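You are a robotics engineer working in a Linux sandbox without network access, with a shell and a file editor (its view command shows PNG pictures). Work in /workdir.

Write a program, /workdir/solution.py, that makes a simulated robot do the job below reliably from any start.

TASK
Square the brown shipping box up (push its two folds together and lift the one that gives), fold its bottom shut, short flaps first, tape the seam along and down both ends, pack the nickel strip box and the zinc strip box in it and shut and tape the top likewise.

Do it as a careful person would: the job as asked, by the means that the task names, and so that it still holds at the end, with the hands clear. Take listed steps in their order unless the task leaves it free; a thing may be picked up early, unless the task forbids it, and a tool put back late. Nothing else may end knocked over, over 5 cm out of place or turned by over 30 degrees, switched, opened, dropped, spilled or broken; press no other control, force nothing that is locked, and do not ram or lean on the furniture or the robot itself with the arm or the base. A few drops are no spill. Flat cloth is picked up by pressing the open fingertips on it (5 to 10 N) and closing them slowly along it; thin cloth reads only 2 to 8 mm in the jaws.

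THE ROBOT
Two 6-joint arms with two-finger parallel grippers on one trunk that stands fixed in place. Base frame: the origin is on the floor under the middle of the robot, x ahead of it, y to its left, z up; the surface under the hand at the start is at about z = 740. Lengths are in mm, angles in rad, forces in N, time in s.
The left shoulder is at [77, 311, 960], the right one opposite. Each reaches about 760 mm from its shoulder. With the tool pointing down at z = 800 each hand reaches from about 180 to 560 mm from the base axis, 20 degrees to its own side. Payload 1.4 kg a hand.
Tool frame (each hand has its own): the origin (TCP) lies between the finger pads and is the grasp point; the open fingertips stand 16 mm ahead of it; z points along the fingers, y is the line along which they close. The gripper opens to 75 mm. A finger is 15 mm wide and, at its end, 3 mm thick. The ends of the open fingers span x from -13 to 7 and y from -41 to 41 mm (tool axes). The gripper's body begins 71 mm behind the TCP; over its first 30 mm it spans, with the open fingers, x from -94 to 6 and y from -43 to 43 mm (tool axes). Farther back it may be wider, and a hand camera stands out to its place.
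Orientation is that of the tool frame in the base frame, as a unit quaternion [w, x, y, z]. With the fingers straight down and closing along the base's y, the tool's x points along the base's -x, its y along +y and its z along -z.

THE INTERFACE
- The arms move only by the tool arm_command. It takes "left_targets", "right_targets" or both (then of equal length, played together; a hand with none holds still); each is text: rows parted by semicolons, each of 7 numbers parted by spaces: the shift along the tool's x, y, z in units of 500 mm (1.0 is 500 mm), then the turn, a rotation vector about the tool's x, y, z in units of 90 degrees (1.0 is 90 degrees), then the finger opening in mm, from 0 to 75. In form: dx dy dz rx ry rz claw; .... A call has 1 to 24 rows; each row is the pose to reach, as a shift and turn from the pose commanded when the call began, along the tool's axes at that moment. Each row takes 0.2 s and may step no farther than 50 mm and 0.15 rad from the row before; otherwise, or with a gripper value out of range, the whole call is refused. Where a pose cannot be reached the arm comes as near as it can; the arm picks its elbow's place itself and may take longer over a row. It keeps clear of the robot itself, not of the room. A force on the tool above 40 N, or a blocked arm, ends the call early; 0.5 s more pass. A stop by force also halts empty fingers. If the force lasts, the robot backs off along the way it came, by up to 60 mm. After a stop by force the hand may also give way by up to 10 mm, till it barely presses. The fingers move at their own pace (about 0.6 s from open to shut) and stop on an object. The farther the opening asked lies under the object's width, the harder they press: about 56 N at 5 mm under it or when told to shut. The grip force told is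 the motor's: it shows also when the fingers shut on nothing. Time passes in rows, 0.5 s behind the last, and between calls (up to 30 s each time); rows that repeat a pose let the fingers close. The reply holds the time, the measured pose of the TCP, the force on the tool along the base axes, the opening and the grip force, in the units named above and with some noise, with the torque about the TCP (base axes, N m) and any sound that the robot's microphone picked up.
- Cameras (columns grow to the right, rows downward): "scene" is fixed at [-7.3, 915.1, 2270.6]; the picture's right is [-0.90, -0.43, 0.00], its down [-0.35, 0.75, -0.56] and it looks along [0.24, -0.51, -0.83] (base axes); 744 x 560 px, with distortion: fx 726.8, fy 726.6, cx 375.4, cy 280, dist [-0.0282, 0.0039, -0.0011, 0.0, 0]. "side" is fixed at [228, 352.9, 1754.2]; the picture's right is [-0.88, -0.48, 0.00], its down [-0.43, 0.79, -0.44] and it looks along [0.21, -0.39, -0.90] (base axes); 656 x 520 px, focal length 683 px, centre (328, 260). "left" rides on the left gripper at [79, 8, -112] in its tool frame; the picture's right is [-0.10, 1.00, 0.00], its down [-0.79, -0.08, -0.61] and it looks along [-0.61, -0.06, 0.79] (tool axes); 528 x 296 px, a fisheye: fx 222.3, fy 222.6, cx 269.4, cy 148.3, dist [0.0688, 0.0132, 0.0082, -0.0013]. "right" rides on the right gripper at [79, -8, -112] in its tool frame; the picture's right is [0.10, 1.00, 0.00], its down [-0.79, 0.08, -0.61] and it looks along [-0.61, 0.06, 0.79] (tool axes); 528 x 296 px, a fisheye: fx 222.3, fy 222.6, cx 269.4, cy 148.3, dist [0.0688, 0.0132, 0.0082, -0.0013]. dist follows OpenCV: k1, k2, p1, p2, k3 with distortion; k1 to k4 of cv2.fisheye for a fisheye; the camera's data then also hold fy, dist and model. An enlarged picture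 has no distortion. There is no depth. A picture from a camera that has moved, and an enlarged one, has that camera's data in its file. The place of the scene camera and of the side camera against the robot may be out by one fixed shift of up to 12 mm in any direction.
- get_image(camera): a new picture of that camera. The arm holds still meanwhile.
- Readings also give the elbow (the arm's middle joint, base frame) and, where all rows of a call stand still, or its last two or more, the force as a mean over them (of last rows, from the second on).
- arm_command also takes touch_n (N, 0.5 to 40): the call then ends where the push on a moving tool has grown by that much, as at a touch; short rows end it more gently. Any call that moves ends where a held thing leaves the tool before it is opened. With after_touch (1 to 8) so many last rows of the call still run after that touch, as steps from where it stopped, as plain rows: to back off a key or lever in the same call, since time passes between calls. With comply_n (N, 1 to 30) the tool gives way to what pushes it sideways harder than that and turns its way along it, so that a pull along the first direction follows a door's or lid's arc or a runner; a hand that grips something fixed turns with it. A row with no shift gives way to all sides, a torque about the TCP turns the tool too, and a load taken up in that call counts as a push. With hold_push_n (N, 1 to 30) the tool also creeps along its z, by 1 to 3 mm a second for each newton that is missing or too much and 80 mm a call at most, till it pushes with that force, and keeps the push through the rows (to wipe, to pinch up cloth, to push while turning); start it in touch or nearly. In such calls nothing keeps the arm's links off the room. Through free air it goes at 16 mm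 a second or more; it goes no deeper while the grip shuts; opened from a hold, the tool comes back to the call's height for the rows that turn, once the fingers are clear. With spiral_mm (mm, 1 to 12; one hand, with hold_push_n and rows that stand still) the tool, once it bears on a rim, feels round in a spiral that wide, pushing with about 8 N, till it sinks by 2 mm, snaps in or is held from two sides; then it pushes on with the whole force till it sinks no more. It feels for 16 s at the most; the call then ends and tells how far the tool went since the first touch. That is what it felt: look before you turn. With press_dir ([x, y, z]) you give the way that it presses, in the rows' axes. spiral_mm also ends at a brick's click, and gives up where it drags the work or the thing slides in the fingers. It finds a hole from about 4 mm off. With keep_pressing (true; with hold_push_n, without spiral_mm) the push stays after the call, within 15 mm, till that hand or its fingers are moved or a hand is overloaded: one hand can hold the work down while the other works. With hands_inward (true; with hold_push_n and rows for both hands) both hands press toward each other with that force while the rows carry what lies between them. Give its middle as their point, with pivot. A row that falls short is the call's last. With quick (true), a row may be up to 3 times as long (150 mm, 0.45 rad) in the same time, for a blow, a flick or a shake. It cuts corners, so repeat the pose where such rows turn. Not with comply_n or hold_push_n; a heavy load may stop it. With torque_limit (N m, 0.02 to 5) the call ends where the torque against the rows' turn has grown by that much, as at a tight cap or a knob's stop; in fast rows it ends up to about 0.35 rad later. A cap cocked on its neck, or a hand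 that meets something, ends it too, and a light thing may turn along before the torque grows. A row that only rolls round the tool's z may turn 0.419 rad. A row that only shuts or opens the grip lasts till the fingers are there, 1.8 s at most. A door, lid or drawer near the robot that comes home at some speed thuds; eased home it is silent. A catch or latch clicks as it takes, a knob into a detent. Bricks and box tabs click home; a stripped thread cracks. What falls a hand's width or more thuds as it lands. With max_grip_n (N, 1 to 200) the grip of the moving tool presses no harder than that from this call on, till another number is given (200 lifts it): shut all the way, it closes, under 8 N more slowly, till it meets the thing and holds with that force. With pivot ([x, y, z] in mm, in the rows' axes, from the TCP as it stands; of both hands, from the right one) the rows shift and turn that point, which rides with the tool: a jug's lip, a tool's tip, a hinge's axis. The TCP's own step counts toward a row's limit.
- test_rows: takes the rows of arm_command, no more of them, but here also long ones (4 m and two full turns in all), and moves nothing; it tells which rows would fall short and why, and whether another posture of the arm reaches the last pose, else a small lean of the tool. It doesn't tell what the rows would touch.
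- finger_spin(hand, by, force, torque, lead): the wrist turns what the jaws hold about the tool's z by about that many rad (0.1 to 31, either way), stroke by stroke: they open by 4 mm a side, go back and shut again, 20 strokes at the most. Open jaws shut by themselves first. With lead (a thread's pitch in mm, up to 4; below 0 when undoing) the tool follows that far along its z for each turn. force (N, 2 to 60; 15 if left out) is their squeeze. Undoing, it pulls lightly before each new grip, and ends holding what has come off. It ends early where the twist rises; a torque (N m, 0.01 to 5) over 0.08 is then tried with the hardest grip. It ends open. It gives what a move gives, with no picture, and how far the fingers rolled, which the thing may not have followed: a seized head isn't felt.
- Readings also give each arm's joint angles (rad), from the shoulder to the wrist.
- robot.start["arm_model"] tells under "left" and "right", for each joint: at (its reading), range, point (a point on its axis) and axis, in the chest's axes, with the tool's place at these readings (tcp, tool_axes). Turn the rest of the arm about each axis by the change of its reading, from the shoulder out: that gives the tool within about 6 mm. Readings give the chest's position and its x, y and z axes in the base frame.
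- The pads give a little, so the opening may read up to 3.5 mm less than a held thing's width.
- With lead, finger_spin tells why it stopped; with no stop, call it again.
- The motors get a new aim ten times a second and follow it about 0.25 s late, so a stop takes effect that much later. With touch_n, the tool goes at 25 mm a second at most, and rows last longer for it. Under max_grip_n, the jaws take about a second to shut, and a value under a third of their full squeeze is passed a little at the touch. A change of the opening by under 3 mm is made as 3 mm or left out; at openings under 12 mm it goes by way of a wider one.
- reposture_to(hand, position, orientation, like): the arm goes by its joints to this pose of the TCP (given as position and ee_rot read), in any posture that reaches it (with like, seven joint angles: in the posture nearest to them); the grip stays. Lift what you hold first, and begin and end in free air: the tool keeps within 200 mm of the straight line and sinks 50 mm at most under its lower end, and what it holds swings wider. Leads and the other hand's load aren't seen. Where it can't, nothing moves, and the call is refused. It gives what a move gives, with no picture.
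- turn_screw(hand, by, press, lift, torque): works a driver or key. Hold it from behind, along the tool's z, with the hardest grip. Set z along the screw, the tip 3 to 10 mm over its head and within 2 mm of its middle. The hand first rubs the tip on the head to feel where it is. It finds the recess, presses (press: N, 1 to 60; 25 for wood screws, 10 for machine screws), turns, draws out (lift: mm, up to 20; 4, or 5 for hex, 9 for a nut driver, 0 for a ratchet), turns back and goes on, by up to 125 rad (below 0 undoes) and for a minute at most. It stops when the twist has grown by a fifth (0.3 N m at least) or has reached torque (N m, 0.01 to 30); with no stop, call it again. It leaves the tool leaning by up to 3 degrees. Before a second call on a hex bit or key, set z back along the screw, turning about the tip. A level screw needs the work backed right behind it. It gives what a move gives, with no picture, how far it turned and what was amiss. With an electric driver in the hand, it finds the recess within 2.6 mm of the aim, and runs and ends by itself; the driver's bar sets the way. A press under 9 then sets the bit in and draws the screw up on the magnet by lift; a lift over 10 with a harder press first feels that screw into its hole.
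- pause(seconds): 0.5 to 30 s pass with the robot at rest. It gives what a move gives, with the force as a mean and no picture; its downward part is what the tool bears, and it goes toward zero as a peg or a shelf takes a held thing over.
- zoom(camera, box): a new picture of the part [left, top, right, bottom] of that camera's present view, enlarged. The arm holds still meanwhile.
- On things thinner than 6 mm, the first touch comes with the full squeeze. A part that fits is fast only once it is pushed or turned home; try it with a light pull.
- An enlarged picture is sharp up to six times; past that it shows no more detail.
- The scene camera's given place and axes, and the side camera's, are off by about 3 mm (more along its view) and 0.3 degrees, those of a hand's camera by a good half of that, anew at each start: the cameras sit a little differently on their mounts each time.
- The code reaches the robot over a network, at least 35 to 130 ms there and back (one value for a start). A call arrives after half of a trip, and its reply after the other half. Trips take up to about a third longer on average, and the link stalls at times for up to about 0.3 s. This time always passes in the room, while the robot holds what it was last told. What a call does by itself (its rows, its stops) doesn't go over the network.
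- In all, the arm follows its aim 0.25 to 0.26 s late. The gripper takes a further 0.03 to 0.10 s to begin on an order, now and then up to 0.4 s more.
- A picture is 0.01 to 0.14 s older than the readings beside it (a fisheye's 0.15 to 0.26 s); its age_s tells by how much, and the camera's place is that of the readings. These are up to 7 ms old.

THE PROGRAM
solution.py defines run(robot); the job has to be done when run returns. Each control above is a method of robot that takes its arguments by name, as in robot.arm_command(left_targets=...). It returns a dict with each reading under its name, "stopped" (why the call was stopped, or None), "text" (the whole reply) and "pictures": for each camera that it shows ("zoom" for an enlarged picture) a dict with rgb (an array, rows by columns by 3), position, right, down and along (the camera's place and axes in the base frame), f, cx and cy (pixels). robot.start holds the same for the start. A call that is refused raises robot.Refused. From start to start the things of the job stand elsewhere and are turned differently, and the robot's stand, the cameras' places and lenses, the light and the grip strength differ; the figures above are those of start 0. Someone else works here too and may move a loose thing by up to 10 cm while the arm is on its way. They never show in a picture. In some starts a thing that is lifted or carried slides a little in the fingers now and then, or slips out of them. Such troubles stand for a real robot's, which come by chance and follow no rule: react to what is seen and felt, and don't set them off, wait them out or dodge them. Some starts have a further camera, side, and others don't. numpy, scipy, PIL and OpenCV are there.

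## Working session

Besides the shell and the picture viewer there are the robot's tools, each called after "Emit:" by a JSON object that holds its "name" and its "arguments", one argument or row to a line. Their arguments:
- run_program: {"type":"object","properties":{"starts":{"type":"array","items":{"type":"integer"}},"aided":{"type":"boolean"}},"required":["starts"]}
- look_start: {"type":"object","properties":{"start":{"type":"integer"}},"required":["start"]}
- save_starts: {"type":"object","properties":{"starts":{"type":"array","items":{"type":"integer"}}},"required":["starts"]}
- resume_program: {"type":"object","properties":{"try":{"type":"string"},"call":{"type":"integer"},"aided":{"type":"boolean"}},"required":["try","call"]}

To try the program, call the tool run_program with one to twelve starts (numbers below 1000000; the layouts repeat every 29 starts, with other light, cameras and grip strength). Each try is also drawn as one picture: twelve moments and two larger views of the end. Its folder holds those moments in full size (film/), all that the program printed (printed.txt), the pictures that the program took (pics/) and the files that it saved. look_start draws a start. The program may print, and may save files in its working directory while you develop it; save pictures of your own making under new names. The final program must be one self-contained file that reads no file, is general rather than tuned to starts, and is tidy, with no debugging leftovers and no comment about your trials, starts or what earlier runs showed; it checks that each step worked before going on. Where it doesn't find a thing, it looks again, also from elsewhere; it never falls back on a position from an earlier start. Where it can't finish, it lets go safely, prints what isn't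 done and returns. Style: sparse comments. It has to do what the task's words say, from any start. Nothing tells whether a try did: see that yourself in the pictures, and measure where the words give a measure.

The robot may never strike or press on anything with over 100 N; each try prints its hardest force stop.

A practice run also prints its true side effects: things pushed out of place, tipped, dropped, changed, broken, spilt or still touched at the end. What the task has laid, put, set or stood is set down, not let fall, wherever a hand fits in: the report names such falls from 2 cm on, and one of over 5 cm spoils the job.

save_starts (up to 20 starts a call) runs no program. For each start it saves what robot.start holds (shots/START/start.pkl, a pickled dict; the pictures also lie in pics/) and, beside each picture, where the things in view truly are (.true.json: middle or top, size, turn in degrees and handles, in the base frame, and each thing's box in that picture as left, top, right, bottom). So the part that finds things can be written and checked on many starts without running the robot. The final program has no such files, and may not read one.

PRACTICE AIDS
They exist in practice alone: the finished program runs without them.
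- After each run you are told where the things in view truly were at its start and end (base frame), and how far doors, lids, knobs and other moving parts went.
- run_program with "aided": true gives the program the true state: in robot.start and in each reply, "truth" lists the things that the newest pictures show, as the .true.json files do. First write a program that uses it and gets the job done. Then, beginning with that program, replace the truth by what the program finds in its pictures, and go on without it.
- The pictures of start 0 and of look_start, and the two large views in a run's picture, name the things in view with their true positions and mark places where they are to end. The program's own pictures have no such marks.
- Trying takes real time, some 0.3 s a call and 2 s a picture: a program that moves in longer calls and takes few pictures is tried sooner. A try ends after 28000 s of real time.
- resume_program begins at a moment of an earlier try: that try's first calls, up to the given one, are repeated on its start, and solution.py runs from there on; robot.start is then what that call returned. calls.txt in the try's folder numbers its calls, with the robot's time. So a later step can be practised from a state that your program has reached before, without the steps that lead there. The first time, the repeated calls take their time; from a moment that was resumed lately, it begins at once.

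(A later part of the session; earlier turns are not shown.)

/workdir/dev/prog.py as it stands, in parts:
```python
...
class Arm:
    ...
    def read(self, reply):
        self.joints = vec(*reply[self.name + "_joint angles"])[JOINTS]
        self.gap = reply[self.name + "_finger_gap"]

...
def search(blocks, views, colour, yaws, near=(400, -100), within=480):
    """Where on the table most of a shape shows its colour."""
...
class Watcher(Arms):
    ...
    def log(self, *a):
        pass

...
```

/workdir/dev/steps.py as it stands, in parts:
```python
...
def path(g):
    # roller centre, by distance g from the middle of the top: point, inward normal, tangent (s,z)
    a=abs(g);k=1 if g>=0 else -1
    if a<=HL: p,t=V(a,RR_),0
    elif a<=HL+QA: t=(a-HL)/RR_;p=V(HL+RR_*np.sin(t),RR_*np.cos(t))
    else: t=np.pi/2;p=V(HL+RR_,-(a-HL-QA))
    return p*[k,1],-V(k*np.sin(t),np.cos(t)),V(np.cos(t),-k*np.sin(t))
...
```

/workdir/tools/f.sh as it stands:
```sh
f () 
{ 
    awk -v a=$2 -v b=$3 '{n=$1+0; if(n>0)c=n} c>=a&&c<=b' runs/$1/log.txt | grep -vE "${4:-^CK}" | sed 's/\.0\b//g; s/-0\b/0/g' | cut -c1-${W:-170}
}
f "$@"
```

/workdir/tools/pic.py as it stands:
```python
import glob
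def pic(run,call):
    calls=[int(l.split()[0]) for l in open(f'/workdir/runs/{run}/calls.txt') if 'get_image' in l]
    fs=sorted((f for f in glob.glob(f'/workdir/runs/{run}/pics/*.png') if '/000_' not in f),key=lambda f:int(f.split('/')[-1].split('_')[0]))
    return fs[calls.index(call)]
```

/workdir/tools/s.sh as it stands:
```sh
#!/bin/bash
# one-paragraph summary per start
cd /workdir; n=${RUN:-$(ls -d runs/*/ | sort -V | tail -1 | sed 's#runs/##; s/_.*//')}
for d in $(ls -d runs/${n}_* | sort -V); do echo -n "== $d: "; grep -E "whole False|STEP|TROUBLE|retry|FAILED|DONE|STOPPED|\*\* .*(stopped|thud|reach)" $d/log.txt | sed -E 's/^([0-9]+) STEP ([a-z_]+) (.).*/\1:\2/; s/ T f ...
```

```bash
cd /workdir; n=$(grep -m1 "STEP seal" runs/119_start213/log.txt | cut -d' ' -f1); W=170 tools/f.sh 119_start213 $n 560 "^CK|site|confirm|hover" | head -130
```

```text
185 box bottom (417.3,-182.3,-5.1,87.4,0.4,78.6,0.8,76.8) 0.94 315
185 box bottom (332,-105.8,89.5,89.9,0.5,78,0.3,76.6) 0.02 9
185 STEP seal bottom
192 long 102.2
196 box bottom (414.8,-175.4,-5.3,88.1,29.6,78,40.1,78) 0.87 188
196 aside 6.6 84.8
201 box bottom (420.3,-161.8,-5.6,86.9,28,78,62,82) 0.62 124
201 TROUBLE the box has slid aside
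210 box bottom (419,-162.4,-5.5,89.4,69.7,78,90,78.1) 0.53 184
210 box bottom (418.9,-163.4,-5.5,89.7,24.5,78,60.8,78.6) 0.75 263
210 box bottom (419.7,-165.3,-5.3,88.4,15.6,78,54.4,78.4) 0.83 279
210 STEP slide_box bottom
219 pinch 69.1 (419.7,-165.6,-5.3)
221 swing (418.9,-183.8,-5.4,820) 0.55 (0.5,0,-5.3)
231 box bottom (421.3,-188.2,-4.5,89.3,13.3,78.8,54.2,78.3) 0.88 325
231 box bottom (421.3,-188.1,-4.4,89.2,13.2,78.8,54,78.5) 0.89 328
231 STEP seal bottom
250 box bottom (417.8,-183.9,-4.4,90.6,90.1,75.8,94.6,84.8) 0.60 104
250 shut (-4.2,21.8,-3.6) (-8.7,-20.1,0.8)
253 held (-69.1,-11.7,-4.4)
256 gun (440.3,-440.6,5.2) 0.80 170
259 gun (442.1,-438.5,5) 0.79 161
260 above gun (-7.7,1.9,-3.3)
262 at gun (5,-1.3,4.9)
280 land -167.7 (104.3,3.6,-52.8) -1.74 0.90 seen 1 [  3. -10.   2.  0.] sight 1 rip
289 -176/4 -168/3 -167/3 -165/3 -164/2 -172/2 P2/1.3 seen 1 [ 2. -9.  2.  1.] sight 0.7
298 -169/2 -167/2 -162/2 -157/2 -151/2 -156/5 P3/1.3 seen 1 [  3. -10.   2.   1.] sight 0.9
300 rolled 14 2 -140.7 seen 1 [  3. -10.   2.   1.] sight 0.9
310 land -86 (78.5,-16.3,-4.2) -2.08 -1.00 seen 1 [ 1. -9.  2. 0.] sight 0.9 
315 ** snap 
315 TROUBLE the roller has left the seam
322 down (4.6,-3.2,5.1) (0.2,0.2,0)
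333 box bottom (413.6,-179.2,-4.2,90.6,89,66,60.6,83.7) 0.66 218
333 box bottom (413.5,-180.8,-4.3,90.7,57.9,78.9,58.3,81.3) 0.78 256
333 box bottom (413.6,-180.4,-4.2,90.5,57.6,78.6,57.4,78.4) 0.79 257
333 STEP seal bottom
344 box bottom (410.4,-179,-4.3,90.7,90.5,83.1,94.9,84.8) 0.77 134
344 shut (-6.6,19.5,-2.9) (-8.4,-21.2,0.9)
347 held (-70,-10.9,-3.8)
350 gun (434.9,-440.5,6.3) 0.80 176
353 gun (436.6,-438.3,6.1) 0.80 164
354 above gun (-7.5,2.9,-2.9)
356 at gun (6.1,-4.7,5.4)
374 land -167.7 (104.5,6.4,-47.1) -3.2 1.08 seen 1 [  4. -10.   3.  0.] sight 1 rip
383 -170/6 -167/5 -166/1 -162/1 -158/1 -161/6 P1/1 seen 1 [  3. -10.   3.   0.] sight 0.8
387 rolled 10 1 -139.5 seen 1 [  3. -10.   3.   0.] sight 0.8
397 land -86 (84.6,-15.2,-2.9) -1.58 0.53 seen 1 [ 2. -9.  3. 0.] sight 0.9 
410 -88/-19 -80/-5 -80/-4 -80/-2 -79/-1 -80/-1 P1/1.7 seen 1 [0. -9.  2. -1.] sight 1
419 -79/0 -78/0 -74/2 -71/3 -66/4 -63/4 P2/1.9 seen 1 [ 1. -9.  2. -1.] sight 0.8
428 -59/4 -54/3 -46/4 -39/2 -34/2 -29/3 P4/0.3 seen 1 [ 3. -9.  2. 0.] sight 0.8
437 -26/2 -21/2 -16/1 -14/1 -12/0 -9/2 P5/0.3 seen 1 [  4. -10.   3.  0.] sight 1
446 -6/-1 2/-1 7/-2 10/-3 12/-5 10/-4 P6/0.4 seen 0.9 [  6. -10.   3.  0.] sight 1
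455 10/-5 12/-3 14/-3 16/-2 19/-1 21/-1 P7/1.3 seen 1 [  5. -10.   3.  0.] sight 1
464 24/-1 28/-1 31/-1 34/-1 38/0 39/2 P9/0.8 seen 1 [  5. -10.   3.  -1.] sight 1
473 47/2 51/1 56/1 59/1 62/1 63/3 P10/0.3 seen 0.9 [  5. -10.   3.  0.] sight 0.9
481 rolled 53 11 84.4 seen 0.9 [  7. -10.   3.   0.] sight 0.8
491 land 140.7 (-99.7,-8.4,-13.1) 0.16 1.57 seen 1 [  5. -10.   4.   0.] sight 0.7 ipriprip
506 TROUBLE the roller has left the seam
507 ** snap 
512 down (5.1,-2.8,5.4) (0.7,0.2,0)
523 box bottom (439.4,-172.4,3.2,90.2,93.1,85.7,85.4,83.2) 0.80 256
523 box bottom (439.5,-173.1,3.6,90.1,77,78.9,81.8,85.4) 0.77 231
523 box bottom (439.1,-172.3,3.9,90.3,20,78,20,78.4) 0.58 181
523 STEP slide_box bottom
532 pinch 69.2 (439.3,-170.8,3.2)
534 swing (418.9,-183.8,-5.4,820) 0.45 (-11,0.6,-5.7)
544 box bottom (424.1,-184.3,-1.4,89.4,87.3,85.7,85.7,85.2) 0.81 254
544 box bottom (424.2,-184.4,-1.3,89.4,87,85.7,85.9,83.3) 0.81 251
544 STEP slide_box bottom
553 pinch 68.9 (424.1,-182.8,-1.4)
554 swing (415.8,-183.4,-7.8,820) 0.38 (-7.2,1,-3.2)
```

```bash
cd /workdir; python3 - <<'E'
import re,glob,numpy as np
def v(s): return np.array([float(a) for a in re.search(r'\((.*?)\)',s).group(1).split(',')])
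for run in ('117','119'):
    G={'gun':[],'strip':[]}
    for f in sorted(glob.glob('runs/%s_*/log.txt'%run)):
        ab=None
        for l in open(f):
            w=l.split()
            if len(w)>2 and w[1]=='above': ab=v(l)
            if len(w)>2 and w[1]=='at' : G['gun' if w[2]=='gun' else 'strip'].append((f[13:17],ab,v(l)))
    for k,g in G.items():
        A=np.array([a[2] for a in g]);print(run,k,len(g),'at mean',A.mean(0).round(1),'sd',A.std(0).round(1),'max',np.abs(A).max(0))
        if run=='119':
            B=np.array([a[1] for a in g]);print('   above mean',B.mean(0).round(1),'sd',B.std(0).round(1),'max',np.abs(B).max(0))
            if k=='gun':
                for a in g: print('     ',*a)
E
grep -h " land -86" runs/119_*/log.txt | cut -c1-100 | awk '{print $4,$5,$6,$7,$8,$9,$10,$11,$12,$13,$14}' | head -50
```

```text
117 gun 42 at mean [-2.8  0.6 -0.3] sd [2.9 1.6 1.8] max [11.1  6.4  5.2]
117 strip 55 at mean [-3.   1.2 -0.4] sd [1.8 1.6 1.6] max [7.6 7.2 3.8]
119 gun 43 at mean [ 1.9 -1.1  2.7] sd [3.1 1.9 1.9] max [7.  4.8 6.4]
   above mean [-3.1  1.3 -0.8] sd [2.4 1.5 1.8] max [8.1 3.7 4.7]
      t205 [-3.6  0.8 -1.2] [ 1.4 -0.8  2. ]
      t205 [-2.  -0.6  0.1] [2.4 0.7 2.4]
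      t207 [-3.9  2.3 -1. ] [-5.9  3.   2.9]
      t207 [-0.3 -0.   0.4] [ 1.7 -1.7  1.4]
      t207 [-8.1  3.1 -4.7] [-0.6  0.8 -0.7]
      t207 [-2.5  2.1  0. ] [-4.3  1.6  6.4]
      t211 [-5.5  3.4 -3.1] [-4.6  3.7  1.8]
      t211 [-2.6  0.3 -1.5] [ 0.4 -0.2  0.2]
      t211 [-2.4 -0.5 -0.5] [ 0.6  0.2 -0.5]
      t211 [-4.9  0.3 -1.5] [-3.3  0.9  5.2]
      t213 [-7.7  1.9 -3.3] [ 5.  -1.3  4.9]
      t213 [-7.5  2.9 -2.9] [ 6.1 -4.7  5.4]
      t213 [-6.4  3.7 -2.5] [ 7.  -4.1  4.4]
      t213 [-3.4  3.3 -1.5] [-1.2 -0.6  0.5]
      t213 [-1.3  1.3  1.5] [ 4.8 -3.5  4.6]
      t213 [-5.3  3.1 -1.4] [ 6.3 -4.8  5.1]
      t213 [-5.7  2.  -2. ] [ 4.6 -1.3  4.3]
      t213 [-4.9  1.9 -1.1] [ 6.5 -1.9  4.9]
      t214 [ 1.7 -0.2  1.9] [-0.7 -0.4  1.5]
      t214 [-2.7  3.5 -1.8] [ 1.7 -2.5  2. ]
      t216 [-3.8  3.7 -3.4] [ 0.8 -1.5  0.8]
      t216 [-4.3  2.8 -2.2] [ 5.5 -1.8  2.4]
      t219 [-1.9  0.8 -0.4] [1.6 1.3 2.5]
      t219 [-0.8 -1.   1. ] [3.1 0.  3.5]
      t219 [-4.4  1.3 -1.6] [ 4.6 -3.6  3.6]
      t219 [-5.9  2.4 -2.1] [-3.1  2.2  1.3]
      t219 [-6.5  2.7 -3.7] [ 3.9 -2.7  2.8]
      t219 [-0.4 -0.1  0.7] [ 1.5 -1.2  0.4]
      t222 [-3.4  1.6 -0.3] [-1.1 -0.  -1.2]
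      t222 [ 0.  -0.8  0.9] [-0.  -1.2  1.3]
      t222 [-4.8  2.4 -4. ] [ 2.5 -1.4  3.1]
      t222 [-3.9  3.7 -3. ] [ 1.4 -2.1  0.7]
      t222 [-3.   1.9 -1.6] [ 2.6 -1.6  2. ]
      t223 [1.8 0.7 2.2] [ 2.2 -1.9  0.5]
      t223 [0.7 1.1 0.4] [1.2 0.2 2. ]
      t225 [-2.4  0.2  2.2] [ 6.3 -3.4  5.2]
      t225 [-2.6 -0.5  0.9] [ 4.1 -0.4  4.3]
      t227 [-1.8  1.1 -0.6] [ 1.9 -1.5  3.2]
      t227 [0.2 1.5 1.3] [ 2.6 -1.3  3.1]
      t228 [-0.7 -0.2  1.9] [ 3.5 -2.8  5.8]
      t228 [-0.8 -1.3  1.3] [ 2.3 -1.3  4.2]
      t228 [-3.3 -0.8  0.3] [ 2.4 -2.9  3. ]
      t228 [-1.3 -0.2  2.2] [ 5.8 -2.1  4.9]
119 strip 50 at mean [ 0.3 -0.1  0.5] sd [2.1 1.1 2.2] max [6.4 3.  5.5]
   above mean [-2.5  1.3  0.3] sd [1.7 1.5 2.2] max [5.8 5.8 5.9]
(82.0,-0.6,11.3) -2.88 -0.29 seen 1.0 [ 5. -3. 1. -0.] sight
(83.9,-3.9,11.1) -3.8 -0.25 seen 1.0 [ 6. -5. 2. -0.] sight
(79.6,-2.1,10.2) -4.5 -0.86 seen 0.9 [ 4. -4. 2. 0.] sight
(83.5,-4.1,6.0) -3.2 -0.13 seen 1.0 [ 5. -3. 2. 1.] sight
(86.5,-3.5,9.4) -3.3 -0.14 seen 1.0 [ 3. -3. 0. -0.] sight
(83.6,-3.7,8.4) -1.70 -0.40 seen 1.0 [ 7. -7. 2. 1.] sight
(78.5,-16.3,-4.2) -2.08 -1.00 seen 1.0 [ 1. -9. 2. -0.] sight
(84.6,-15.2,-2.9) -1.58 -0.53 seen 1.0 [ 2. -9. 3. -0.] sight
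(79.1,-7.1,2.4) -1.21 -1.00 seen 1.0 [ 2. -9. 2. -0.] sight
(80.2,-17.7,1.0) -2.72 -1.00 seen 1.0 [ 3. -9. 2. -0.] sight
(75.0,-7.4,2.3) -4.1 -1.00 seen 1.0 [ 2. -9. 2. -0.] sight
(80.9,-10.8,0.8) -1.61 -1.00 seen 1.0 [ 2. -9. 2. -0.] sight
(80.0,-8.5,0.5) -3.4 -1.00 seen 1.0 [ 2. -9. 2. -0.] sight
(85.2,-0.2,13.8) -1.44 0.17 seen 0.9 [ 3. -1. 1. -0.] sight
(84.4,0.6,14.0) -2.10 -0.08 seen 1.0 [ 1. 1. 4. -0.] sight
(82.7,-1.7,10.8) -2.93 -0.44 seen 1.0 [ 4. -4. 1. -1.] sight
(80.7,-7.1,5.1) -2.52 -0.89 seen 1.0 [ 2. -7. 2. -1.] sight
(83.2,-3.1,11.5) -3.4 -0.56 seen 1.0 [ 3. -2. -0. -0.] sight
(79.1,-1.9,11.3) -3.2 -1.00 seen 0.8 [ 0. -7. 0. 0.] sight
(81.4,2.2,9.7) -0.99 -0.22 seen 1.0 [ 4. -3. 2. 0.] sight
(77.0,-4.2,4.1) -4.8 -1.00 seen 1.0 [ 5. -7. 2. 1.] sight
(83.2,-5.5,5.4) -0.61 -0.62 seen 1.0 [ 5. -2. 4. 1.] sight
(83.9,-5.2,6.5) -6.0 -0.26 seen 1.0 [ 1. -4. 2. -0.] sight
(80.1,-6.2,5.0) -3.8 -0.92 seen 1.0 [ 4. -4. 2. 0.] sight
(81.7,-6.2,5.6) -2.46 -0.66 seen 1.0 [ 3. -9. 3. 0.] sight
(81.4,-9.8,4.3) -3.5 -0.88 seen 1.0 [ 4. -9. 2. 0.] sight
(80.7,-4.1,7.9) -1.95 -0.70 seen 1.0 [ 3. -4. 0. -0.] sight
(82.2,-6.3,7.1) -4.1 -0.63 seen 1.0 [ 0. -4. 0. -0.] sight
(79.2,-10.4,2.7) -1.56 -1.00 seen 0.9 [-4. -5. 9. -0.] sight 0.9
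(81.1,-1.0,11.3) -1.52 -0.52 seen 1.0 [ 7. -2. 2. -0.] sight
```

```bash
cd /workdir; python3 - <<'E'
import re,glob,numpy as np
def vs(s): return [np.array([float(a) for a in m.split(',')]) for m in re.findall(r'\((.*?)\)',s)]
for run in ('114','116','117'):
  R=[]
  for f in sorted(glob.glob('runs/%s_*/log.txt'%run)):
    at=None
    for l in open(f):
        w=l.split()
        if len(w)>2 and w[1]=='at' and w[2]=='gun': at=vs(l)[0]
        if len(w)>2 and w[1]=='land' and w[2].startswith('-167') and 'true' in l: first=vs(l)
        if len(w)>2 and w[1]=='land' and w[2].startswith('-86') and 'true' in l:
            V=vs(l);R.append(np.r_[at,V[5][1],V[0][1:],V[1][1:],first[2][1],first[3][1]])
            if run=='117': print(f[14:17],'at',at,'seenz',V[5][1],'model',V[0],'true',V[1],'| first err',first[2],'raw',first[3])
  if len(R)>5:
    R=np.array(R);print(run,len(R),'mean',R.mean(0).round(1),'sd',R.std(0).round(1));print(np.corrcoef(R.T)[[2,3]].round(2))
    print('slope err_y vs seen z',np.polyfit(R[:,3],R[:,8],1).round(2),'seen z vs at z',np.polyfit(R[:,2],R[:,3],1).round(2))
E
```

```text
141 at [-0.8 -1.7  1.3] seenz 2.0 model [87.2 -3.4 11.1] true [79. -2. 14.] | first err [-7.  3. -0.] raw [-4.  5.  2.]
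146 at [-1.2  0.9 -1.8] seenz -6.0 model [80.7 -2.2  8.4] true [86. -0. 13.] | first err [-6.  1. -1.] raw [1. 3. 1.]
146 at [-4.5  0.7 -0.8] seenz -5.0 model [73.   1.2 20.9] true [81.  9. 14.] | first err [-8.  2. 14.] raw [ 0.  4. 18.]
146 at [-9.3  1.3 -4.7] seenz -1.0 model [102.2 -14.3  -6.1] true [117.  -4. -20.] | first err [-11.   1.  15.] raw [ 1.  2. 22.]
146 at [-7.3  1.6 -2.9] seenz -3.0 model [84.3  4.2 24.1] true [94. 15. 15.] | first err [-11.  -1.  14.] raw [-2.  1. 20.]
150 at [-1.5  0.4  0.1] seenz -1.0 model [79.1 -1.2  7.8] true [82. -5. 13.] | first err [-11.   8.  -0.] raw [-5.  7.  1.]
150 at [ 0.  -0.9  2. ] seenz 0.0 model [85.  -2.7 15. ] true [93.  1. 14.] | first err [-11.  -1.   2.] raw [-4.  0.  6.]
152 at [-0.2 -0.6  2. ] seenz -4.0 model [79.6 -0.8 11.8] true [84. -2. 13.] | first err [-8.  2.  2.] raw [-3.  8.  4.]
152 at [-0.9 -0.4  1.6] seenz -3.0 model [83.6 -0.5 15.3] true [92. -4. 14.] | first err [-10.   9.   2.] raw [-2. 11.  5.]
163 at [-1.3  0.8  0.2] seenz -0.0 model [84.1 -1.4 10. ] true [93.  2. 13.] | first err [-9.  0.  1.] raw [ 0. -5.  4.]
163 at [-0.9  0.2 -0. ] seenz -2.0 model [82.4 -2.1 12.4] true [86. -8. 13.] | first err [-5.  6.  2.] raw [2. 7. 7.]
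174 at [-1.6 -0.6  2.8] seenz -4.0 model [83.5 -5.8  6.8] true [76. -3. 12.] | first err [-7. -6.  5.] raw [-2. -4.  5.]
174 at [-1.3 -0.6  2.8] seenz -7.0 model [ 79.4 -10.3   2.5] true [ 84. -15.  14.] | first err [-8.  9. -8.] raw [-2.  3.  2.]
177 at [-1.1 -1.   1.1] seenz -6.0 model [80.9 -2.7  6.8] true [86. -3. 13.] | first err [-8.  4. -2.] raw [-3.  7. -2.]
177 at [-0.8  0.4  1. ] seenz -6.0 model [ 81.3 -12.5   5.3] true [ 91. -18.  14.] | first err [-12.   8.  -5.] raw [-2.  1. -1.]
177 at [-0.9  0.   1.4] seenz -6.0 model [84.5 -4.8 10.3] true [91. -6. 13.] | first err [-9.  2. -1.] raw [-2.  3. -0.]
180 at [-1.6 -1.9 -0.1] seenz -3.0 model [83.1  0.8  9.8] true [87.  3. 13.] | first err [-7.  5.  0.] raw [1. 4. 1.]
180 at [-1.2 -2.4  0.6] seenz -6.0 model [80.9 -2.2 10. ] true [89.  3. 13.] | first err [-11.  -4.  -4.] raw [-4. -5. -2.]
183 at [-1.5  0.8 -1.4] seenz 0.0 model [86.8 -0.1 16.4] true [100.   6.  13.] | first err [-10.   1.   7.] raw [-0. -5.  5.]
183 at [ 0.2  1.3 -0. ] seenz -2.0 model [77.2  1.3 11.4] true [77. 12. 14.] | first err [-4. -8.  3.] raw [-7. -3.  3.]
183 at [-0.9  1.   2.3] seenz -7.0 model [82.6 -2.4 11.1] true [85. -1. 13.] | first err [-10.  -2.  -3.] raw [-4. -1.  1.]
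186 at [-1.6 -0.6  0.8] seenz -0.0 model [80.8 -0.5 10.7] true [84. -0. 13.] | first err [-7.  4.  1.] raw [-4.  6.  1.]
186 at [-0.9  1.6  0.2] seenz 0.0 model [78.  -1.5  9.4] true [84.  1. 14.] | first err [-9.  1. -3.] raw [-1.  2. -0.]
189 at [-0.1 -1.3  0.5] seenz -1.0 model [83.7 -4.6  8.8] true [78. -0. 13.] | first err [-10.   2.   2.] raw [-5.  3.  1.]
189 at [-1.5  1.   0.5] seenz -3.0 model [80.4 -6.4  9.8] true [ 88. -12.  14.] | first err [-13.   5.   4.] raw [-6.  5.  6.]
192 at [-1.4  0.2 -0.4] seenz 2.0 model [86.2 -2.2 11.1] true [89. -8. 12.] | first err [-7.  8. -1.] raw [-5.  9.  4.]
192 at [-0.6  1.3  0.3] seenz 0.0 model [83.1 -1.1 12.6] true [86. -2. 13.] | first err [-4.  5.  0.] raw [2. 5. 6.]
117 27 mean [-1.7  0.1  0.3 -2.7 -2.9 10.5 -1.5 12.1  2.4  2.7] sd [2.1 1.1 1.6 2.7 4.  5.4 7.2 6.3 4.3 4.3]
[[ 0.76 -0.48  1.   -0.26 -0.04  0.01 -0.38  0.59  0.07  0.06]
 [-0.01  0.1  -0.26  1.    0.21  0.12  0.18 -0.13  0.07  0.11]]
slope err_y vs seen z [0.11 2.68] seen z vs at z [-0.43 -2.52]
```

```bash
cd /workdir; W=150 tools/f.sh 119_start213 555 1800 "^CK|site|confirm|hover|pinch|swing|above|gun \(|held|shut|down| P[0-9]+/" | awk '!/box bottom/ || !seen[$1]++' | head -90
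```

```text
564 box bottom (420.8,-184.4,-6.3,89.9,86.4,85.7,84.6,85.6) 0.82 266
564 STEP seal bottom
575 box bottom (418.3,-183.6,-6.7,90.4,90.4,80.8,90,83.2) 0.72 132
605 land -167.7 (106.7,3.1,-51) -2.83 0.58 seen 1 [  3. -10.   2.  0.] sight 0.9 rip
624 rolled 13 2 -137.8 seen 1 [  3. -10.   3.   1.] sight 0.8
634 land -86 (79.1,-7.1,2.4) -1.21 -1.00 seen 1 [ 2. -9.  2. 0.] sight 0.9 rip
706 rolled 47 10 83.2 seen 1 [  5. -10.   2.  0.] sight 0.8
716 land 140.7 (-102.9,-5,-11.9) -1.37 1.35 seen 1 [  5. -10.   3.  0.] sight 0 ipriprip
726 TROUBLE the roller has left the seam
727 ** snap 
743 box bottom (435.8,-181.4,0.8,89.6,93.7,80.8,86.7,85.4) 0.83 254
764 box bottom (422.9,-183.5,-2,89.4,87.6,84.8,85.3,86.3) 0.84 263
784 box bottom (422,-185.1,-6.5,90,86.1,85.3,84.7,86.8) 0.82 267
784 STEP seal bottom
795 box bottom (419.5,-183.3,-7,90.1,90.4,78,90.3,83.5) 0.77 141
843 land -167.7 (103.9,2.9,-49) -3.3 0.65 seen 1 [ 4. -9.  2. 0.] sight 0.9 rip
860 rolled 11 2 -138 seen 1 [  5. -10.   2.   0.] sight 0.9
870 land -86 (80.2,-17.7,1) -2.72 -1.00 seen 1 [ 3. -9.  2. 0.] sight 0.9 
944 rolled 46 11 84.3 seen 1 [  5. -10.   2.  0.] sight 0.9
954 land 140.7 (-102.4,-8.6,-12.3) 0.89 1.57 seen 1 [  5. -10.   2.  0.] sight 0.2 ipriprip
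970 TROUBLE the roller has left the seam
971 ** snap 
987 box bottom (445.5,-183.4,2.3,90.2,94.1,81.1,92.5,82.5) 0.71 221
1008 box bottom (425.5,-184.9,0.3,89.9,85.2,85.3,84.6,85.9) 0.85 256
1028 box bottom (424.8,-184.6,-3.3,89.6,86.7,85,85.1,85.9) 0.84 267
1028 STEP seal bottom
1039 box bottom (421.1,-184,-3.9,90.3,92.6,80.5,94.4,78.9) 0.78 147
1069 land -167.7 (103.4,2.9,-53.7) -2.70 0.92 seen 1 [  3. -10.   2.  0.] sight 0.9 
1089 rolled 14 3 -136.8 seen 1 [  3. -10.   2.   1.] sight 0.8
1099 land -86 (75,-7.4,2.3) -4.1 -1.00 seen 1 [ 2. -9.  2. 0.] sight 0.9 rip
1167 rolled 46 10 84.3 seen 0.9 [  6. -11.   3.  0.] sight 1
1177 land 140.7 (-105.6,-2.8,-14.6) 0.42 1.17 seen 1 [  5. -10.   3.  0.] sight 0.7 ipriprip
1186 TROUBLE the roller has left the seam
1187 ** snap 
1203 box bottom (455.2,-182.2,5.9,90.5,82.5,85.8,85.1,85.2) 0.80 245
1225 box bottom (426.4,-182.2,2.9,90.3,86,85.8,85,85.8) 0.80 246
1246 box bottom (422.9,-182.7,0.4,89.4,86.5,85.8,85,85.5) 0.84 260
1267 box bottom (421.1,-183.8,-2.7,89.6,86.8,85.8,85.6,85.5) 0.85 267
1267 STEP seal bottom
1278 box bottom (417.3,-183.2,-3.2,90.7,90.5,82,96.6,78.4) 0.76 148
1309 land -167.7 (107.2,3.8,-47.6) 1.56 1.61 seen 1 [ 4. -9.  2. 0.] sight 0.9 rip
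1326 rolled 11 2 -136.9 seen 1 [ 4. -9.  2.  1.] sight 0.9
1336 land -86 (80.9,-10.8,0.8) -1.61 -1.00 seen 1 [ 2. -9.  2. 0.] sight 0.8 
1407 rolled 46 11 82.6 seen 1 [  6. -10.   3.  0.] sight 1
1417 land 140.7 (-102.2,-5.5,-10.4) 0.41 2.13 seen 1 [ 4. -9.  3. 0.] sight 0.5 ipriprip
1426 TROUBLE the roller has left the seam
1427 ** snap 
1443 box bottom (448.2,-183.3,4.8,90.5,84.8,85.5,84.6,85.2) 0.81 245
1465 box bottom (426.7,-184.2,2.2,90.3,85.5,85.5,85.2,85.4) 0.82 247
1486 box bottom (423.3,-182.5,0.3,90.3,87.1,85.4,84.9,85.7) 0.83 257
1506 box bottom (422.9,-183.8,-2.6,89.7,86.9,85.2,84.5,85.7) 0.86 271
1506 STEP seal bottom
1517 box bottom (418.9,-183.1,-2.7,90.5,94.8,81.6,96.1,85.3) 0.76 140
1547 land -167.7 (109.2,4.4,-47.7) -2.10 0.51 seen 1 [ 3. -9.  2. 0.] sight 0.8 rip
1564 rolled 11 2 -138.2 seen 1 [ 4. -9.  2.  0.] sight 0.9
1574 land -86 (80,-8.5,0.5) -3.4 -1.00 seen 1 [ 2. -9.  2. 0.] sight 0.9 
1588 ** snap, rip 
1641 rolled 45 9 83.9 seen 1 [  6. -10.   3.  0.] sight 0.9
1652 land 140.7 (-99.4,-7.8,-12.6) 0.79 1.96 seen 1 [ 3. -9.  3. 0.] sight 0.6 ipriprip
1656 TROUBLE the roller has left the seam
1657 ** snap 
1673 box bottom (448,-184.6,6.2,90.4,85.5,78.6,85.9,85.5) 0.78 241
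1695 box bottom (421,-182,1.3,90.3,87,84.9,85.4,85.6) 0.80 246
1715 box bottom (424.6,-183.7,-2.3,89.6,86.6,85.1,85.2,85.7) 0.85 264
1735 box bottom (420.6,-184.1,-4.9,89.6,86.5,85,85.1,85.9) 0.80 268
1735 FAILED a step keeps failing
```

```bash
cd /workdir; W=150 tools/f.sh 119_start213 263 315; W=150 tools/f.sh 119_start213 480 510; n=$(grep -m1 "left the seam" runs/119_start222/log.txt | cut -d' ' -f1); W=150 tools/f.sh 119_start222 $((n-45)) $n; grep -h calibration runs/119_start213/log.txt
```

```text
276   hover -7.6 0.54 0.85 (130,1.4,-37.4)
277   hover -5.1 0.89 -1.74 (126.8,1.5,-39.9)
280 land -167.7 (104.3,3.6,-52.8) -1.74 0.90 seen 1 [  3. -10.   2.  0.] sight 1 rip
289 -176/4 -168/3 -167/3 -165/3 -164/2 -172/2 P2/1.3 seen 1 [ 2. -9.  2.  1.] sight 0.7
298 -169/2 -167/2 -162/2 -157/2 -151/2 -156/5 P3/1.3 seen 1 [  3. -10.   2.   1.] sight 0.9
300 rolled 14 2 -140.7 seen 1 [  3. -10.   2.   1.] sight 0.9
306   hover 3.1 0.21 -3.9 (89.1,-8.4,26.8)
307   hover -1.57 0.10 -2.08 (84.4,-3.1,23.2)
310 land -86 (78.5,-16.3,-4.2) -2.08 -1.00 seen 1 [ 1. -9.  2. 0.] sight 0.9 
315 ** snap 
315 TROUBLE the roller has left the seam
481 rolled 53 11 84.4 seen 0.9 [  7. -10.   3.   0.] sight 0.8
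487   hover 4.2 0.29 0.23 (-117,2.5,-13.8)
488   hover 1.82 0.42 0.16 (-119.5,0.1,-16.2)
491 land 140.7 (-99.7,-8.4,-13.1) 0.16 1.57 seen 1 [  5. -10.   4.   0.] sight 0.7 ipriprip
506 TROUBLE the roller has left the seam
507 ** snap 
780 13/-1 13/-2 14/-1 14/-1 15/-1 13/0 P7/2.1 seen 0.9 [13. -5.  2.  1.] sight 1
789 15/1 20/4 28/5 35/3 42/1 46/-1 P9/0.3 seen 0.8 [16. -4. 0.  2.] sight 0
798 50/-4 52/-4 53/-4 53/-3 53/-3 54/-2 P9/1.7 seen 0.9 [14. -5.  2.  1.] sight 0
807 54/-2 55/-1 56/0 62/4 67/4 73/4 P10/0.9 seen 0.7 [12. -5.  1.  1.] sight 0
808 rolled 55 9 86.2 seen 0.7 [12. -5.  1.  1.] sight 0
814   hover 1.03 0.07 0.49 (-124.6,0.3,-17)
815   hover 0.70 0.02 0.02 (-125.2,0.8,-18.7)
818 land 140.7 (-91.8,-5.7,-2.8) 0.02 2.12 seen 0.6 [0. -4.  2.  1.] sight 0.1 ipriprip
821 TROUBLE the roller has left the seam
42 calibration (454.1,-93.2,-16.2) 0.98 2.41
```

```bash
cd /workdir; python3 - <<'E'
import re,glob,numpy as np
def vs(s): return [np.array([float(a) for a in m.split(',')]) for m in re.findall(r'\((.*?)\)',s)]
for run in ('117','119'):
  for f in sorted(glob.glob('runs/%s_*/log.txt'%run)):
    st=None
    for l in open(f):
        w=l.split()
        if len(w)<3: continue
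        if w[1]=='box' and float(w[-2])>0.7:
            b=vs(l)[0][:3]
            if st=='after' and float(w[-2])>0.75:
                d=b-b0;d[2]=(d[2]+90)%180-90
                print(run,f[14:17],w[2][0],'hover',hv,'land',ld,'steps',n,'box moved',d.round(0),'site',b0.round(0));st=None
        if w[1]=='shut': b0=b.copy();ld=None
        if w[1]=='hover': hv=vs(l)[0].round(0)
        if w[1]=='land' and w[2].startswith('140'): ld=vs(l)[0].round(0);st='after';n='X'
        if w[1]=='rolled' and st=='after': n=w[2]
E
```

```text
117 141 b hover [-121.    1.  -16.] land [-108.   -7.  -17.] steps 6 box moved [3. 5. 2.] site [ 448. -171.   -8.]
117 146 b hover [-123.    1.  -14.] land [-103.   -9.  -13.] steps 5 box moved [-3. 12.  3.] site [ 383. -106.    9.]
117 146 t hover [-116.   -2.  -15.] land [-112.   -6.  -21.] steps 2 box moved [ 0.  6. -1.] site [389.  -9.  18.]
117 146 t hover [-126.    2.  -14.] land [-114.   -4.  -21.] steps 3 box moved [4. 2. 0.] site [386. -25.  20.]
117 150 b hover [-122.    3.  -16.] land [-104.   -5.  -12.] steps 12 box moved [ 2.  6. -0.] site [ 404. -134.    1.]
117 150 t hover [-123.    1.  -14.] land [-111.   -3.  -16.] steps 12 box moved [ 1.  5. -1.] site [406. -34.  15.]
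117 152 b hover [-122.    2.  -15.] land [-108.   -4.  -14.] steps 12 box moved [7. 7. 2.] site [ 420. -182.   -6.]
117 152 t hover [-124.    1.  -16.] land [-112.   -0.  -13.] steps 10 box moved [2. 4. 0.] site [ 447. -150.    1.]
117 163 b hover [-121.    0.  -18.] land [-108.   -2.  -15.] steps 11 box moved [-1.  7.  1.] site [403. -98.   9.]
117 163 t hover [-123.    1.  -18.] land [-108.   -2.  -11.] steps 8 box moved [-3.  5. -2.] site [411. -52.  19.]
117 174 b hover [-122.    1.  -18.] land [-109.   -3.  -15.] steps 11 box moved [4. 8. 2.] site [ 426. -184.   -4.]
117 174 t hover [-120.    2.  -15.] land [-103.   -2.  -10.] steps 6 box moved [ 2.  4. -0.] site [ 447. -148.    2.]
117 177 b hover [-123.    1.  -18.] land [-108.   -4.  -14.] steps 10 box moved [9. 5. 2.] site [ 412. -178.   -5.]
117 177 t hover [-123.    1.  -17.] land [-115.    0.  -17.] steps 10 box moved [ 3.  4. -0.] site [ 446. -150.    1.]
117 180 b hover [-128.    1.  -23.] land [-109.   -0.  -12.] steps 10 box moved [8. 7. 3.] site [ 413. -177.   -4.]
117 180 t hover [-126.   -1.  -18.] land [-105.   -6.  -15.] steps 7 box moved [ 2.  2. -0.] site [ 441. -140.    3.]
117 183 b hover [-118.   -0.  -13.] land [-104.   -3.  -13.] steps 7 box moved [25. -2. 16.] site [ 430. -175.   -3.]
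117 183 t hover [-119.   -1.  -13.] land [-108.   -2.  -12.] steps 9 box moved [-2.  4. -1.] site [ 440. -116.    7.]
117 186 b hover [-128.   -0.  -24.] land [-108.   -4.  -14.] steps 10 box moved [4. 6. 0.] site [ 423. -143.    1.]
117 186 t hover [-129.    4.  -20.] land [-110.   -1.  -11.] steps 12 box moved [-0. -1.  0.] site [ 443. -107.    8.]
117 189 b hover [-122.    1.  -17.] land [-108.   -6.  -14.] steps 6 box moved [11.  9.  3.] site [ 400. -154.    0.]
117 189 t hover [-124.    0.  -19.] land [-110.   -1.  -14.] steps 5 box moved [ 2.  7. -2.] site [418. -92.  11.]
117 192 b hover [-127.   -1.  -18.] land [-103.   -8.  -14.] steps 11 box moved [-0.  4. -1.] site [404. -96.   5.]
117 192 t hover [-124.    1.  -17.] land [-108.   -2.  -14.] steps 6 box moved [-2.  5. -2.] site [409. -53.  18.]
119 205 b hover [-122.    2.  -16.] land [-106.   -3.  -10.] steps 11 box moved [ 4. 16.  6.] site [ 418. -164.   -4.]
119 205 t hover [-121.    1.  -16.] land [-105.   -4.   -8.] steps 12 box moved [ 0.  4. -0.] site [ 460. -176.   -3.]
119 207 b hover [-123.    0.  -15.] land [-109.   -2.  -15.] steps 12 box moved [2. 8. 2.] site [ 393. -116.    6.]
119 207 t hover [-126.   -0.  -20.] land [-105.    1.   -6.] steps 9 box moved [-2.  5. -2.] site [391.  72.  20.]
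119 211 b hover [-120.    3.  -14.] land [-107.   -2.  -12.] steps 12 box moved [3. 8. 1.] site [ 397. -110.    6.]
119 211 t hover [-119.    1.  -15.] land [-106.   -3.  -12.] steps 6 box moved [-0.  5. -2.] site [397. -18.  18.]
119 213 b hover [-120.    0.  -16.] land [-100.   -8.  -13.] steps X box moved [29.  7.  8.] site [ 410. -179.   -4.]
119 213 b hover [-119.    0.  -17.] land [-103.   -5.  -12.] steps X box moved [18.  2.  6.] site [ 418. -184.   -7.]
119 213 b hover [-120.    1.  -16.] land [-102.   -9.  -12.] steps X box moved [26. -1.  9.] site [ 420. -183.   -7.]
119 213 b hover [-120.    1.  -16.] land [-106.   -3.  -15.] steps X box moved [34.  2. 10.] site [ 421. -184.   -4.]
119 213 b hover [-120.    2.  -14.] land [-102.   -6.  -10.] steps X box moved [31. -0.  8.] site [ 417. -183.   -3.]
119 213 b hover [-121.   -1.  -14.] land [-99.  -8. -13.] steps X box moved [29. -2.  9.] site [ 419. -183.   -3.]
119 214 b hover [-124.    3.  -18.] land [-108.   -4.  -15.] steps 6 box moved [ 8. 16. 11.] site [ 417. -184.   -6.]
119 214 t hover [-125.    1.  -19.] land [-113.   -1.  -17.] steps 6 box moved [ 2.  3. -0.] site [ 451. -175.   -1.]
119 216 b hover [-123.    1.  -18.] land [-107.   -2.  -13.] steps 6 box moved [11.  7.  4.] site [ 416. -184.   -4.]
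119 216 t hover [-121.   -0.  -16.] land [-97.  -9.  -9.] steps 4 box moved [ 0.  4. -1.] site [ 447. -149.    2.]
119 219 b hover [-118.    0.  -14.] land [-112.   -2.  -14.] steps 9 box moved [4. 8. 4.] site [ 409. -180.   -6.]
119 219 t hover [-121.    0.  -17.] land [-112.   -0.  -16.] steps 6 box moved [ 2.  3. -0.] site [ 447. -156.   -2.]
119 222 b hover [-124.    2.  -18.] land [-108.   -2.  -14.] steps 7 box moved [ 4. 10.  3.] site [ 378. -132.    2.]
119 222 t hover [-125.   -1.  -19.] land [-92.  -6.  -3.] steps X box moved [-3.  5. -2.] site [382.  72.  21.]
119 222 t hover [-121.    2.  -13.] land [-100.   -8.  -11.] steps 9 box moved [1. 1. 1.] site [384.  66.  22.]
119 223 b hover [-127.   -0.  -22.] land [-107.   -2.  -11.] steps 6 box moved [ 0. 12.  7.] site [ 419. -168.   -5.]
119 223 t hover [-121.    1.  -17.] land [-104.   -2.   -9.] steps 9 box moved [-1.  5. -1.] site [ 434. -123.    5.]
119 225 b hover [-124.   -1.  -22.] land [-104.   -6.  -14.] steps 9 box moved [6. 8. 3.] site [ 417. -179.   -4.]
119 225 t hover [-122.   -1.  -16.] land [-104.   -4.  -11.] steps 5 box moved [-0.  4. -1.] site [ 447. -147.    2.]
119 227 b hover [-122.    2.  -17.] land [-106.   -3.   -9.] steps 6 box moved [4. 6. 8.] site [ 427. -136.    1.]
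119 227 t hover [-125.    3.  -15.] land [-109.   -2.  -11.] steps 12 box moved [4. 6. 0.] site [ 459. -180.   -0.]
119 228 b hover [-128.   -2.  -20.] land [-112.   -8.  -22.] steps 10 box moved [3. 9. 3.] site [ 450. -165.   -8.]
119 228 t hover [-122.    1.  -16.] land [-114.   -1.  -18.] steps 6 box moved [-0.  4. -0.] site [ 442. -155.    0.]
```

```bash
cd /workdir; cat > tools/tapes.py <<'E'
"""the hand pictures taken just before turning over and at the end"""
import sys,glob,re,cv2,numpy as np
sys.path.insert(0,'/workdir/tools')
from pic import pic
ims=[]
for d in sorted(glob.glob('/workdir/runs/%s_start*'%sys.argv[1])):
    run=d.split('/')[-1];L=open(d+'/log.txt').read().split('\n')
    if not any('DONE' in l for l in L): continue
    calls=[int(x.split()[0]) for x in open(d+'/calls.txt') if 'get_image' in x]
    marks=[int([l for l in L if 'STEP turn_over' in l][0].split()[0]),int([l for l in L if ' box top' in l][-1].split()[0])]
    row=[]
    for m in marks:
        for c in [c for c in calls if c<=m][-3:-1]:
            im=cv2.imread(pic(run,c));f=im.astype(np.float32)+4;k=(np.log(f[...,2]/f[...,0])>0.45)&(im.max(2)>25)
            k=cv2.morphologyEx(np.uint8(k),cv2.MORPH_OPEN,np.ones((9,9)));n,lab,st,cen=cv2.connectedComponentsWithStats(k);i=1+st[1:,4].argmax()
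            x,y=np.clip(cen[i],(110,90),(418,206)).astype(int);im=im[y-90:y+90,x-100:x+100];im=cv2.convertScaleAbs(im,alpha=200/np.percentile(im[...,2],90));row.append(im)
    row=np.hstack(row);cv2.putText(row,run[9:],(4,14),0,.5,(0,255,255),2);ims.append(row)
ims+=[ims[0]*0]*(len(ims)%2)
cv2.imwrite('/workdir/view/b.png',np.vstack([np.hstack(ims[i:i+2]) for i in range(0,len(ims),2)]))
E
python3 tools/tapes.py 119; RUN=119 N=70 W=60 tools/s.sh
```

```text
== runs/119_start205: 49:drag|77 retry the zinc is not in the left hand|116:open|147:up|165:fs|183:sh|199:seal|386:over|435:pack|466:pack|499:pack|508:sh|524:fs|542:sh|559:sh|575:seal|781 DONE|
== runs/119_start207: 49:drag|73 retry the zinc has been moved|112:open|143:up|162:fs|180:sh|196:seal|232 ** reach right the arm can't take that pose from this po|414:over|461:pack|494:pack|528:pack|537:sh|553:fs|571:sh|587:sh|603:seal|843 DONE|
== runs/119_start211: 49:drag|103:open|134:up|153:fs|171:sh|187:seal|401:over|449:pack|482:pack|515:pack|524:sh|540:fs|558:sh|574:sh|590:seal|813 DONE|
== runs/119_start213: 49:drag|102:open|133:up|151:fs|169:sh|185:seal|201 TROUBLE the box has slid aside|210:slide_box|231:seal|315 TROUBLE the roller has left the seam|333:seal|506 TROUBLE the roller has left the seam|523:slide_box|544:slide_box|564:seal|726 TROUBLE the roller has left the seam|743:slide_box|764:slide_box|784:seal|970 TROUBLE the roller has left the seam|987:slide_box|1008:slide_box|1028:seal|1186 TROUBLE the roller has left the seam|1203:slide_box|1225:slide_box|1246:slide_box|1267:seal|1426 TROUBLE the roller has left the seam|1443:slide_box|1465:slide_box|1486:slide_box|1506:seal|1656 TROUBLE the roller has left the seam|1673:slide_box|1695:slide_box|1715:slide_box|1735 FAILED a step keeps failing|
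== runs/119_start214: 49:drag|105:open|136:up|154:fs|172:sh|188:seal|376:over|426:pack|458:pack|470 TROUBLE row 6 (left hand): the held thing left the tool;|480:pack|512:pack|521:sh|537:fs|555:sh|563 ** reach right the arm can't take that pose from this po|573:sh|589:seal|792 DONE|
== runs/119_start216: 49:drag|101:open|132:up|150:fs|168:sh|184:seal|367:over|418:pack|437 TROUBLE the box has been moved|453:pack|485:pack|517:pack|526:sh|542:fs|560:sh|576:sh|592:seal|796 DONE|
== runs/119_start219: 49:drag|101:drag|117:open|148:up|166:fs|184:sh|200:seal|390:over|439:pack|470:pack|502:pack|511:sh|527:fs|545:sh|561:sh|577:seal|639 TROUBLE row 13 (right hand): the held thing left the too|649:slide_box|669:slide_box|689:seal|903 DONE|
== runs/119_start222: 49:drag|102:open|133:up|151:fs|169:sh|185:sh|201:seal|414:over|461:pack|493:pack|505 TROUBLE row 6 (left hand): the held thing left the tool;|515:pack|547:pack|556:sh|572:fs|590:sh|606:sh|622:seal|665 ** reach left the arm would meet the robot's body|821 TROUBLE the roller has left the seam|840:slide_box|861:seal|875 ** reach left the arm would meet the robot's body|1081 DONE|
== runs/119_start223: 49:drag|103:open|134:up|152:fs|170:sh|186:seal|377:over|427:pack|459:pack|491:pack|500:sh|516:fs|534:sh|550:sh|566:seal|776 DONE|
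== runs/119_start225: 49:drag|101:open|132:up|150:fs|168:sh|184:seal|381:over|431:pack|438 TROUBLE the nickel has been moved|446:pack|481:pack|513:pack|522:sh|538:fs|556:sh|564 ** reach right the arm can't take that pose from this po|574:sh|590:seal|793 DONE|
== runs/119_start227: 49:drag|106:open|137:up|155:fs|173:sh|189:seal|205 TROUBLE the box has slid aside|214:seal|401:over|449:pack|481:pack|513:pack|522:straighten|540:sh|556:fs|574:sh|590:sh|606:seal|800 ** reach right the arm can't take that pose from this po|815 DONE|
== runs/119_start228: 49:drag|101:open|132:up|150:fs|175:sh|191:seal|390:over|440:pack|472:pack|503:pack|512:sh|528:fs|546:sh|562:sh|578:seal|813 DONE|
```

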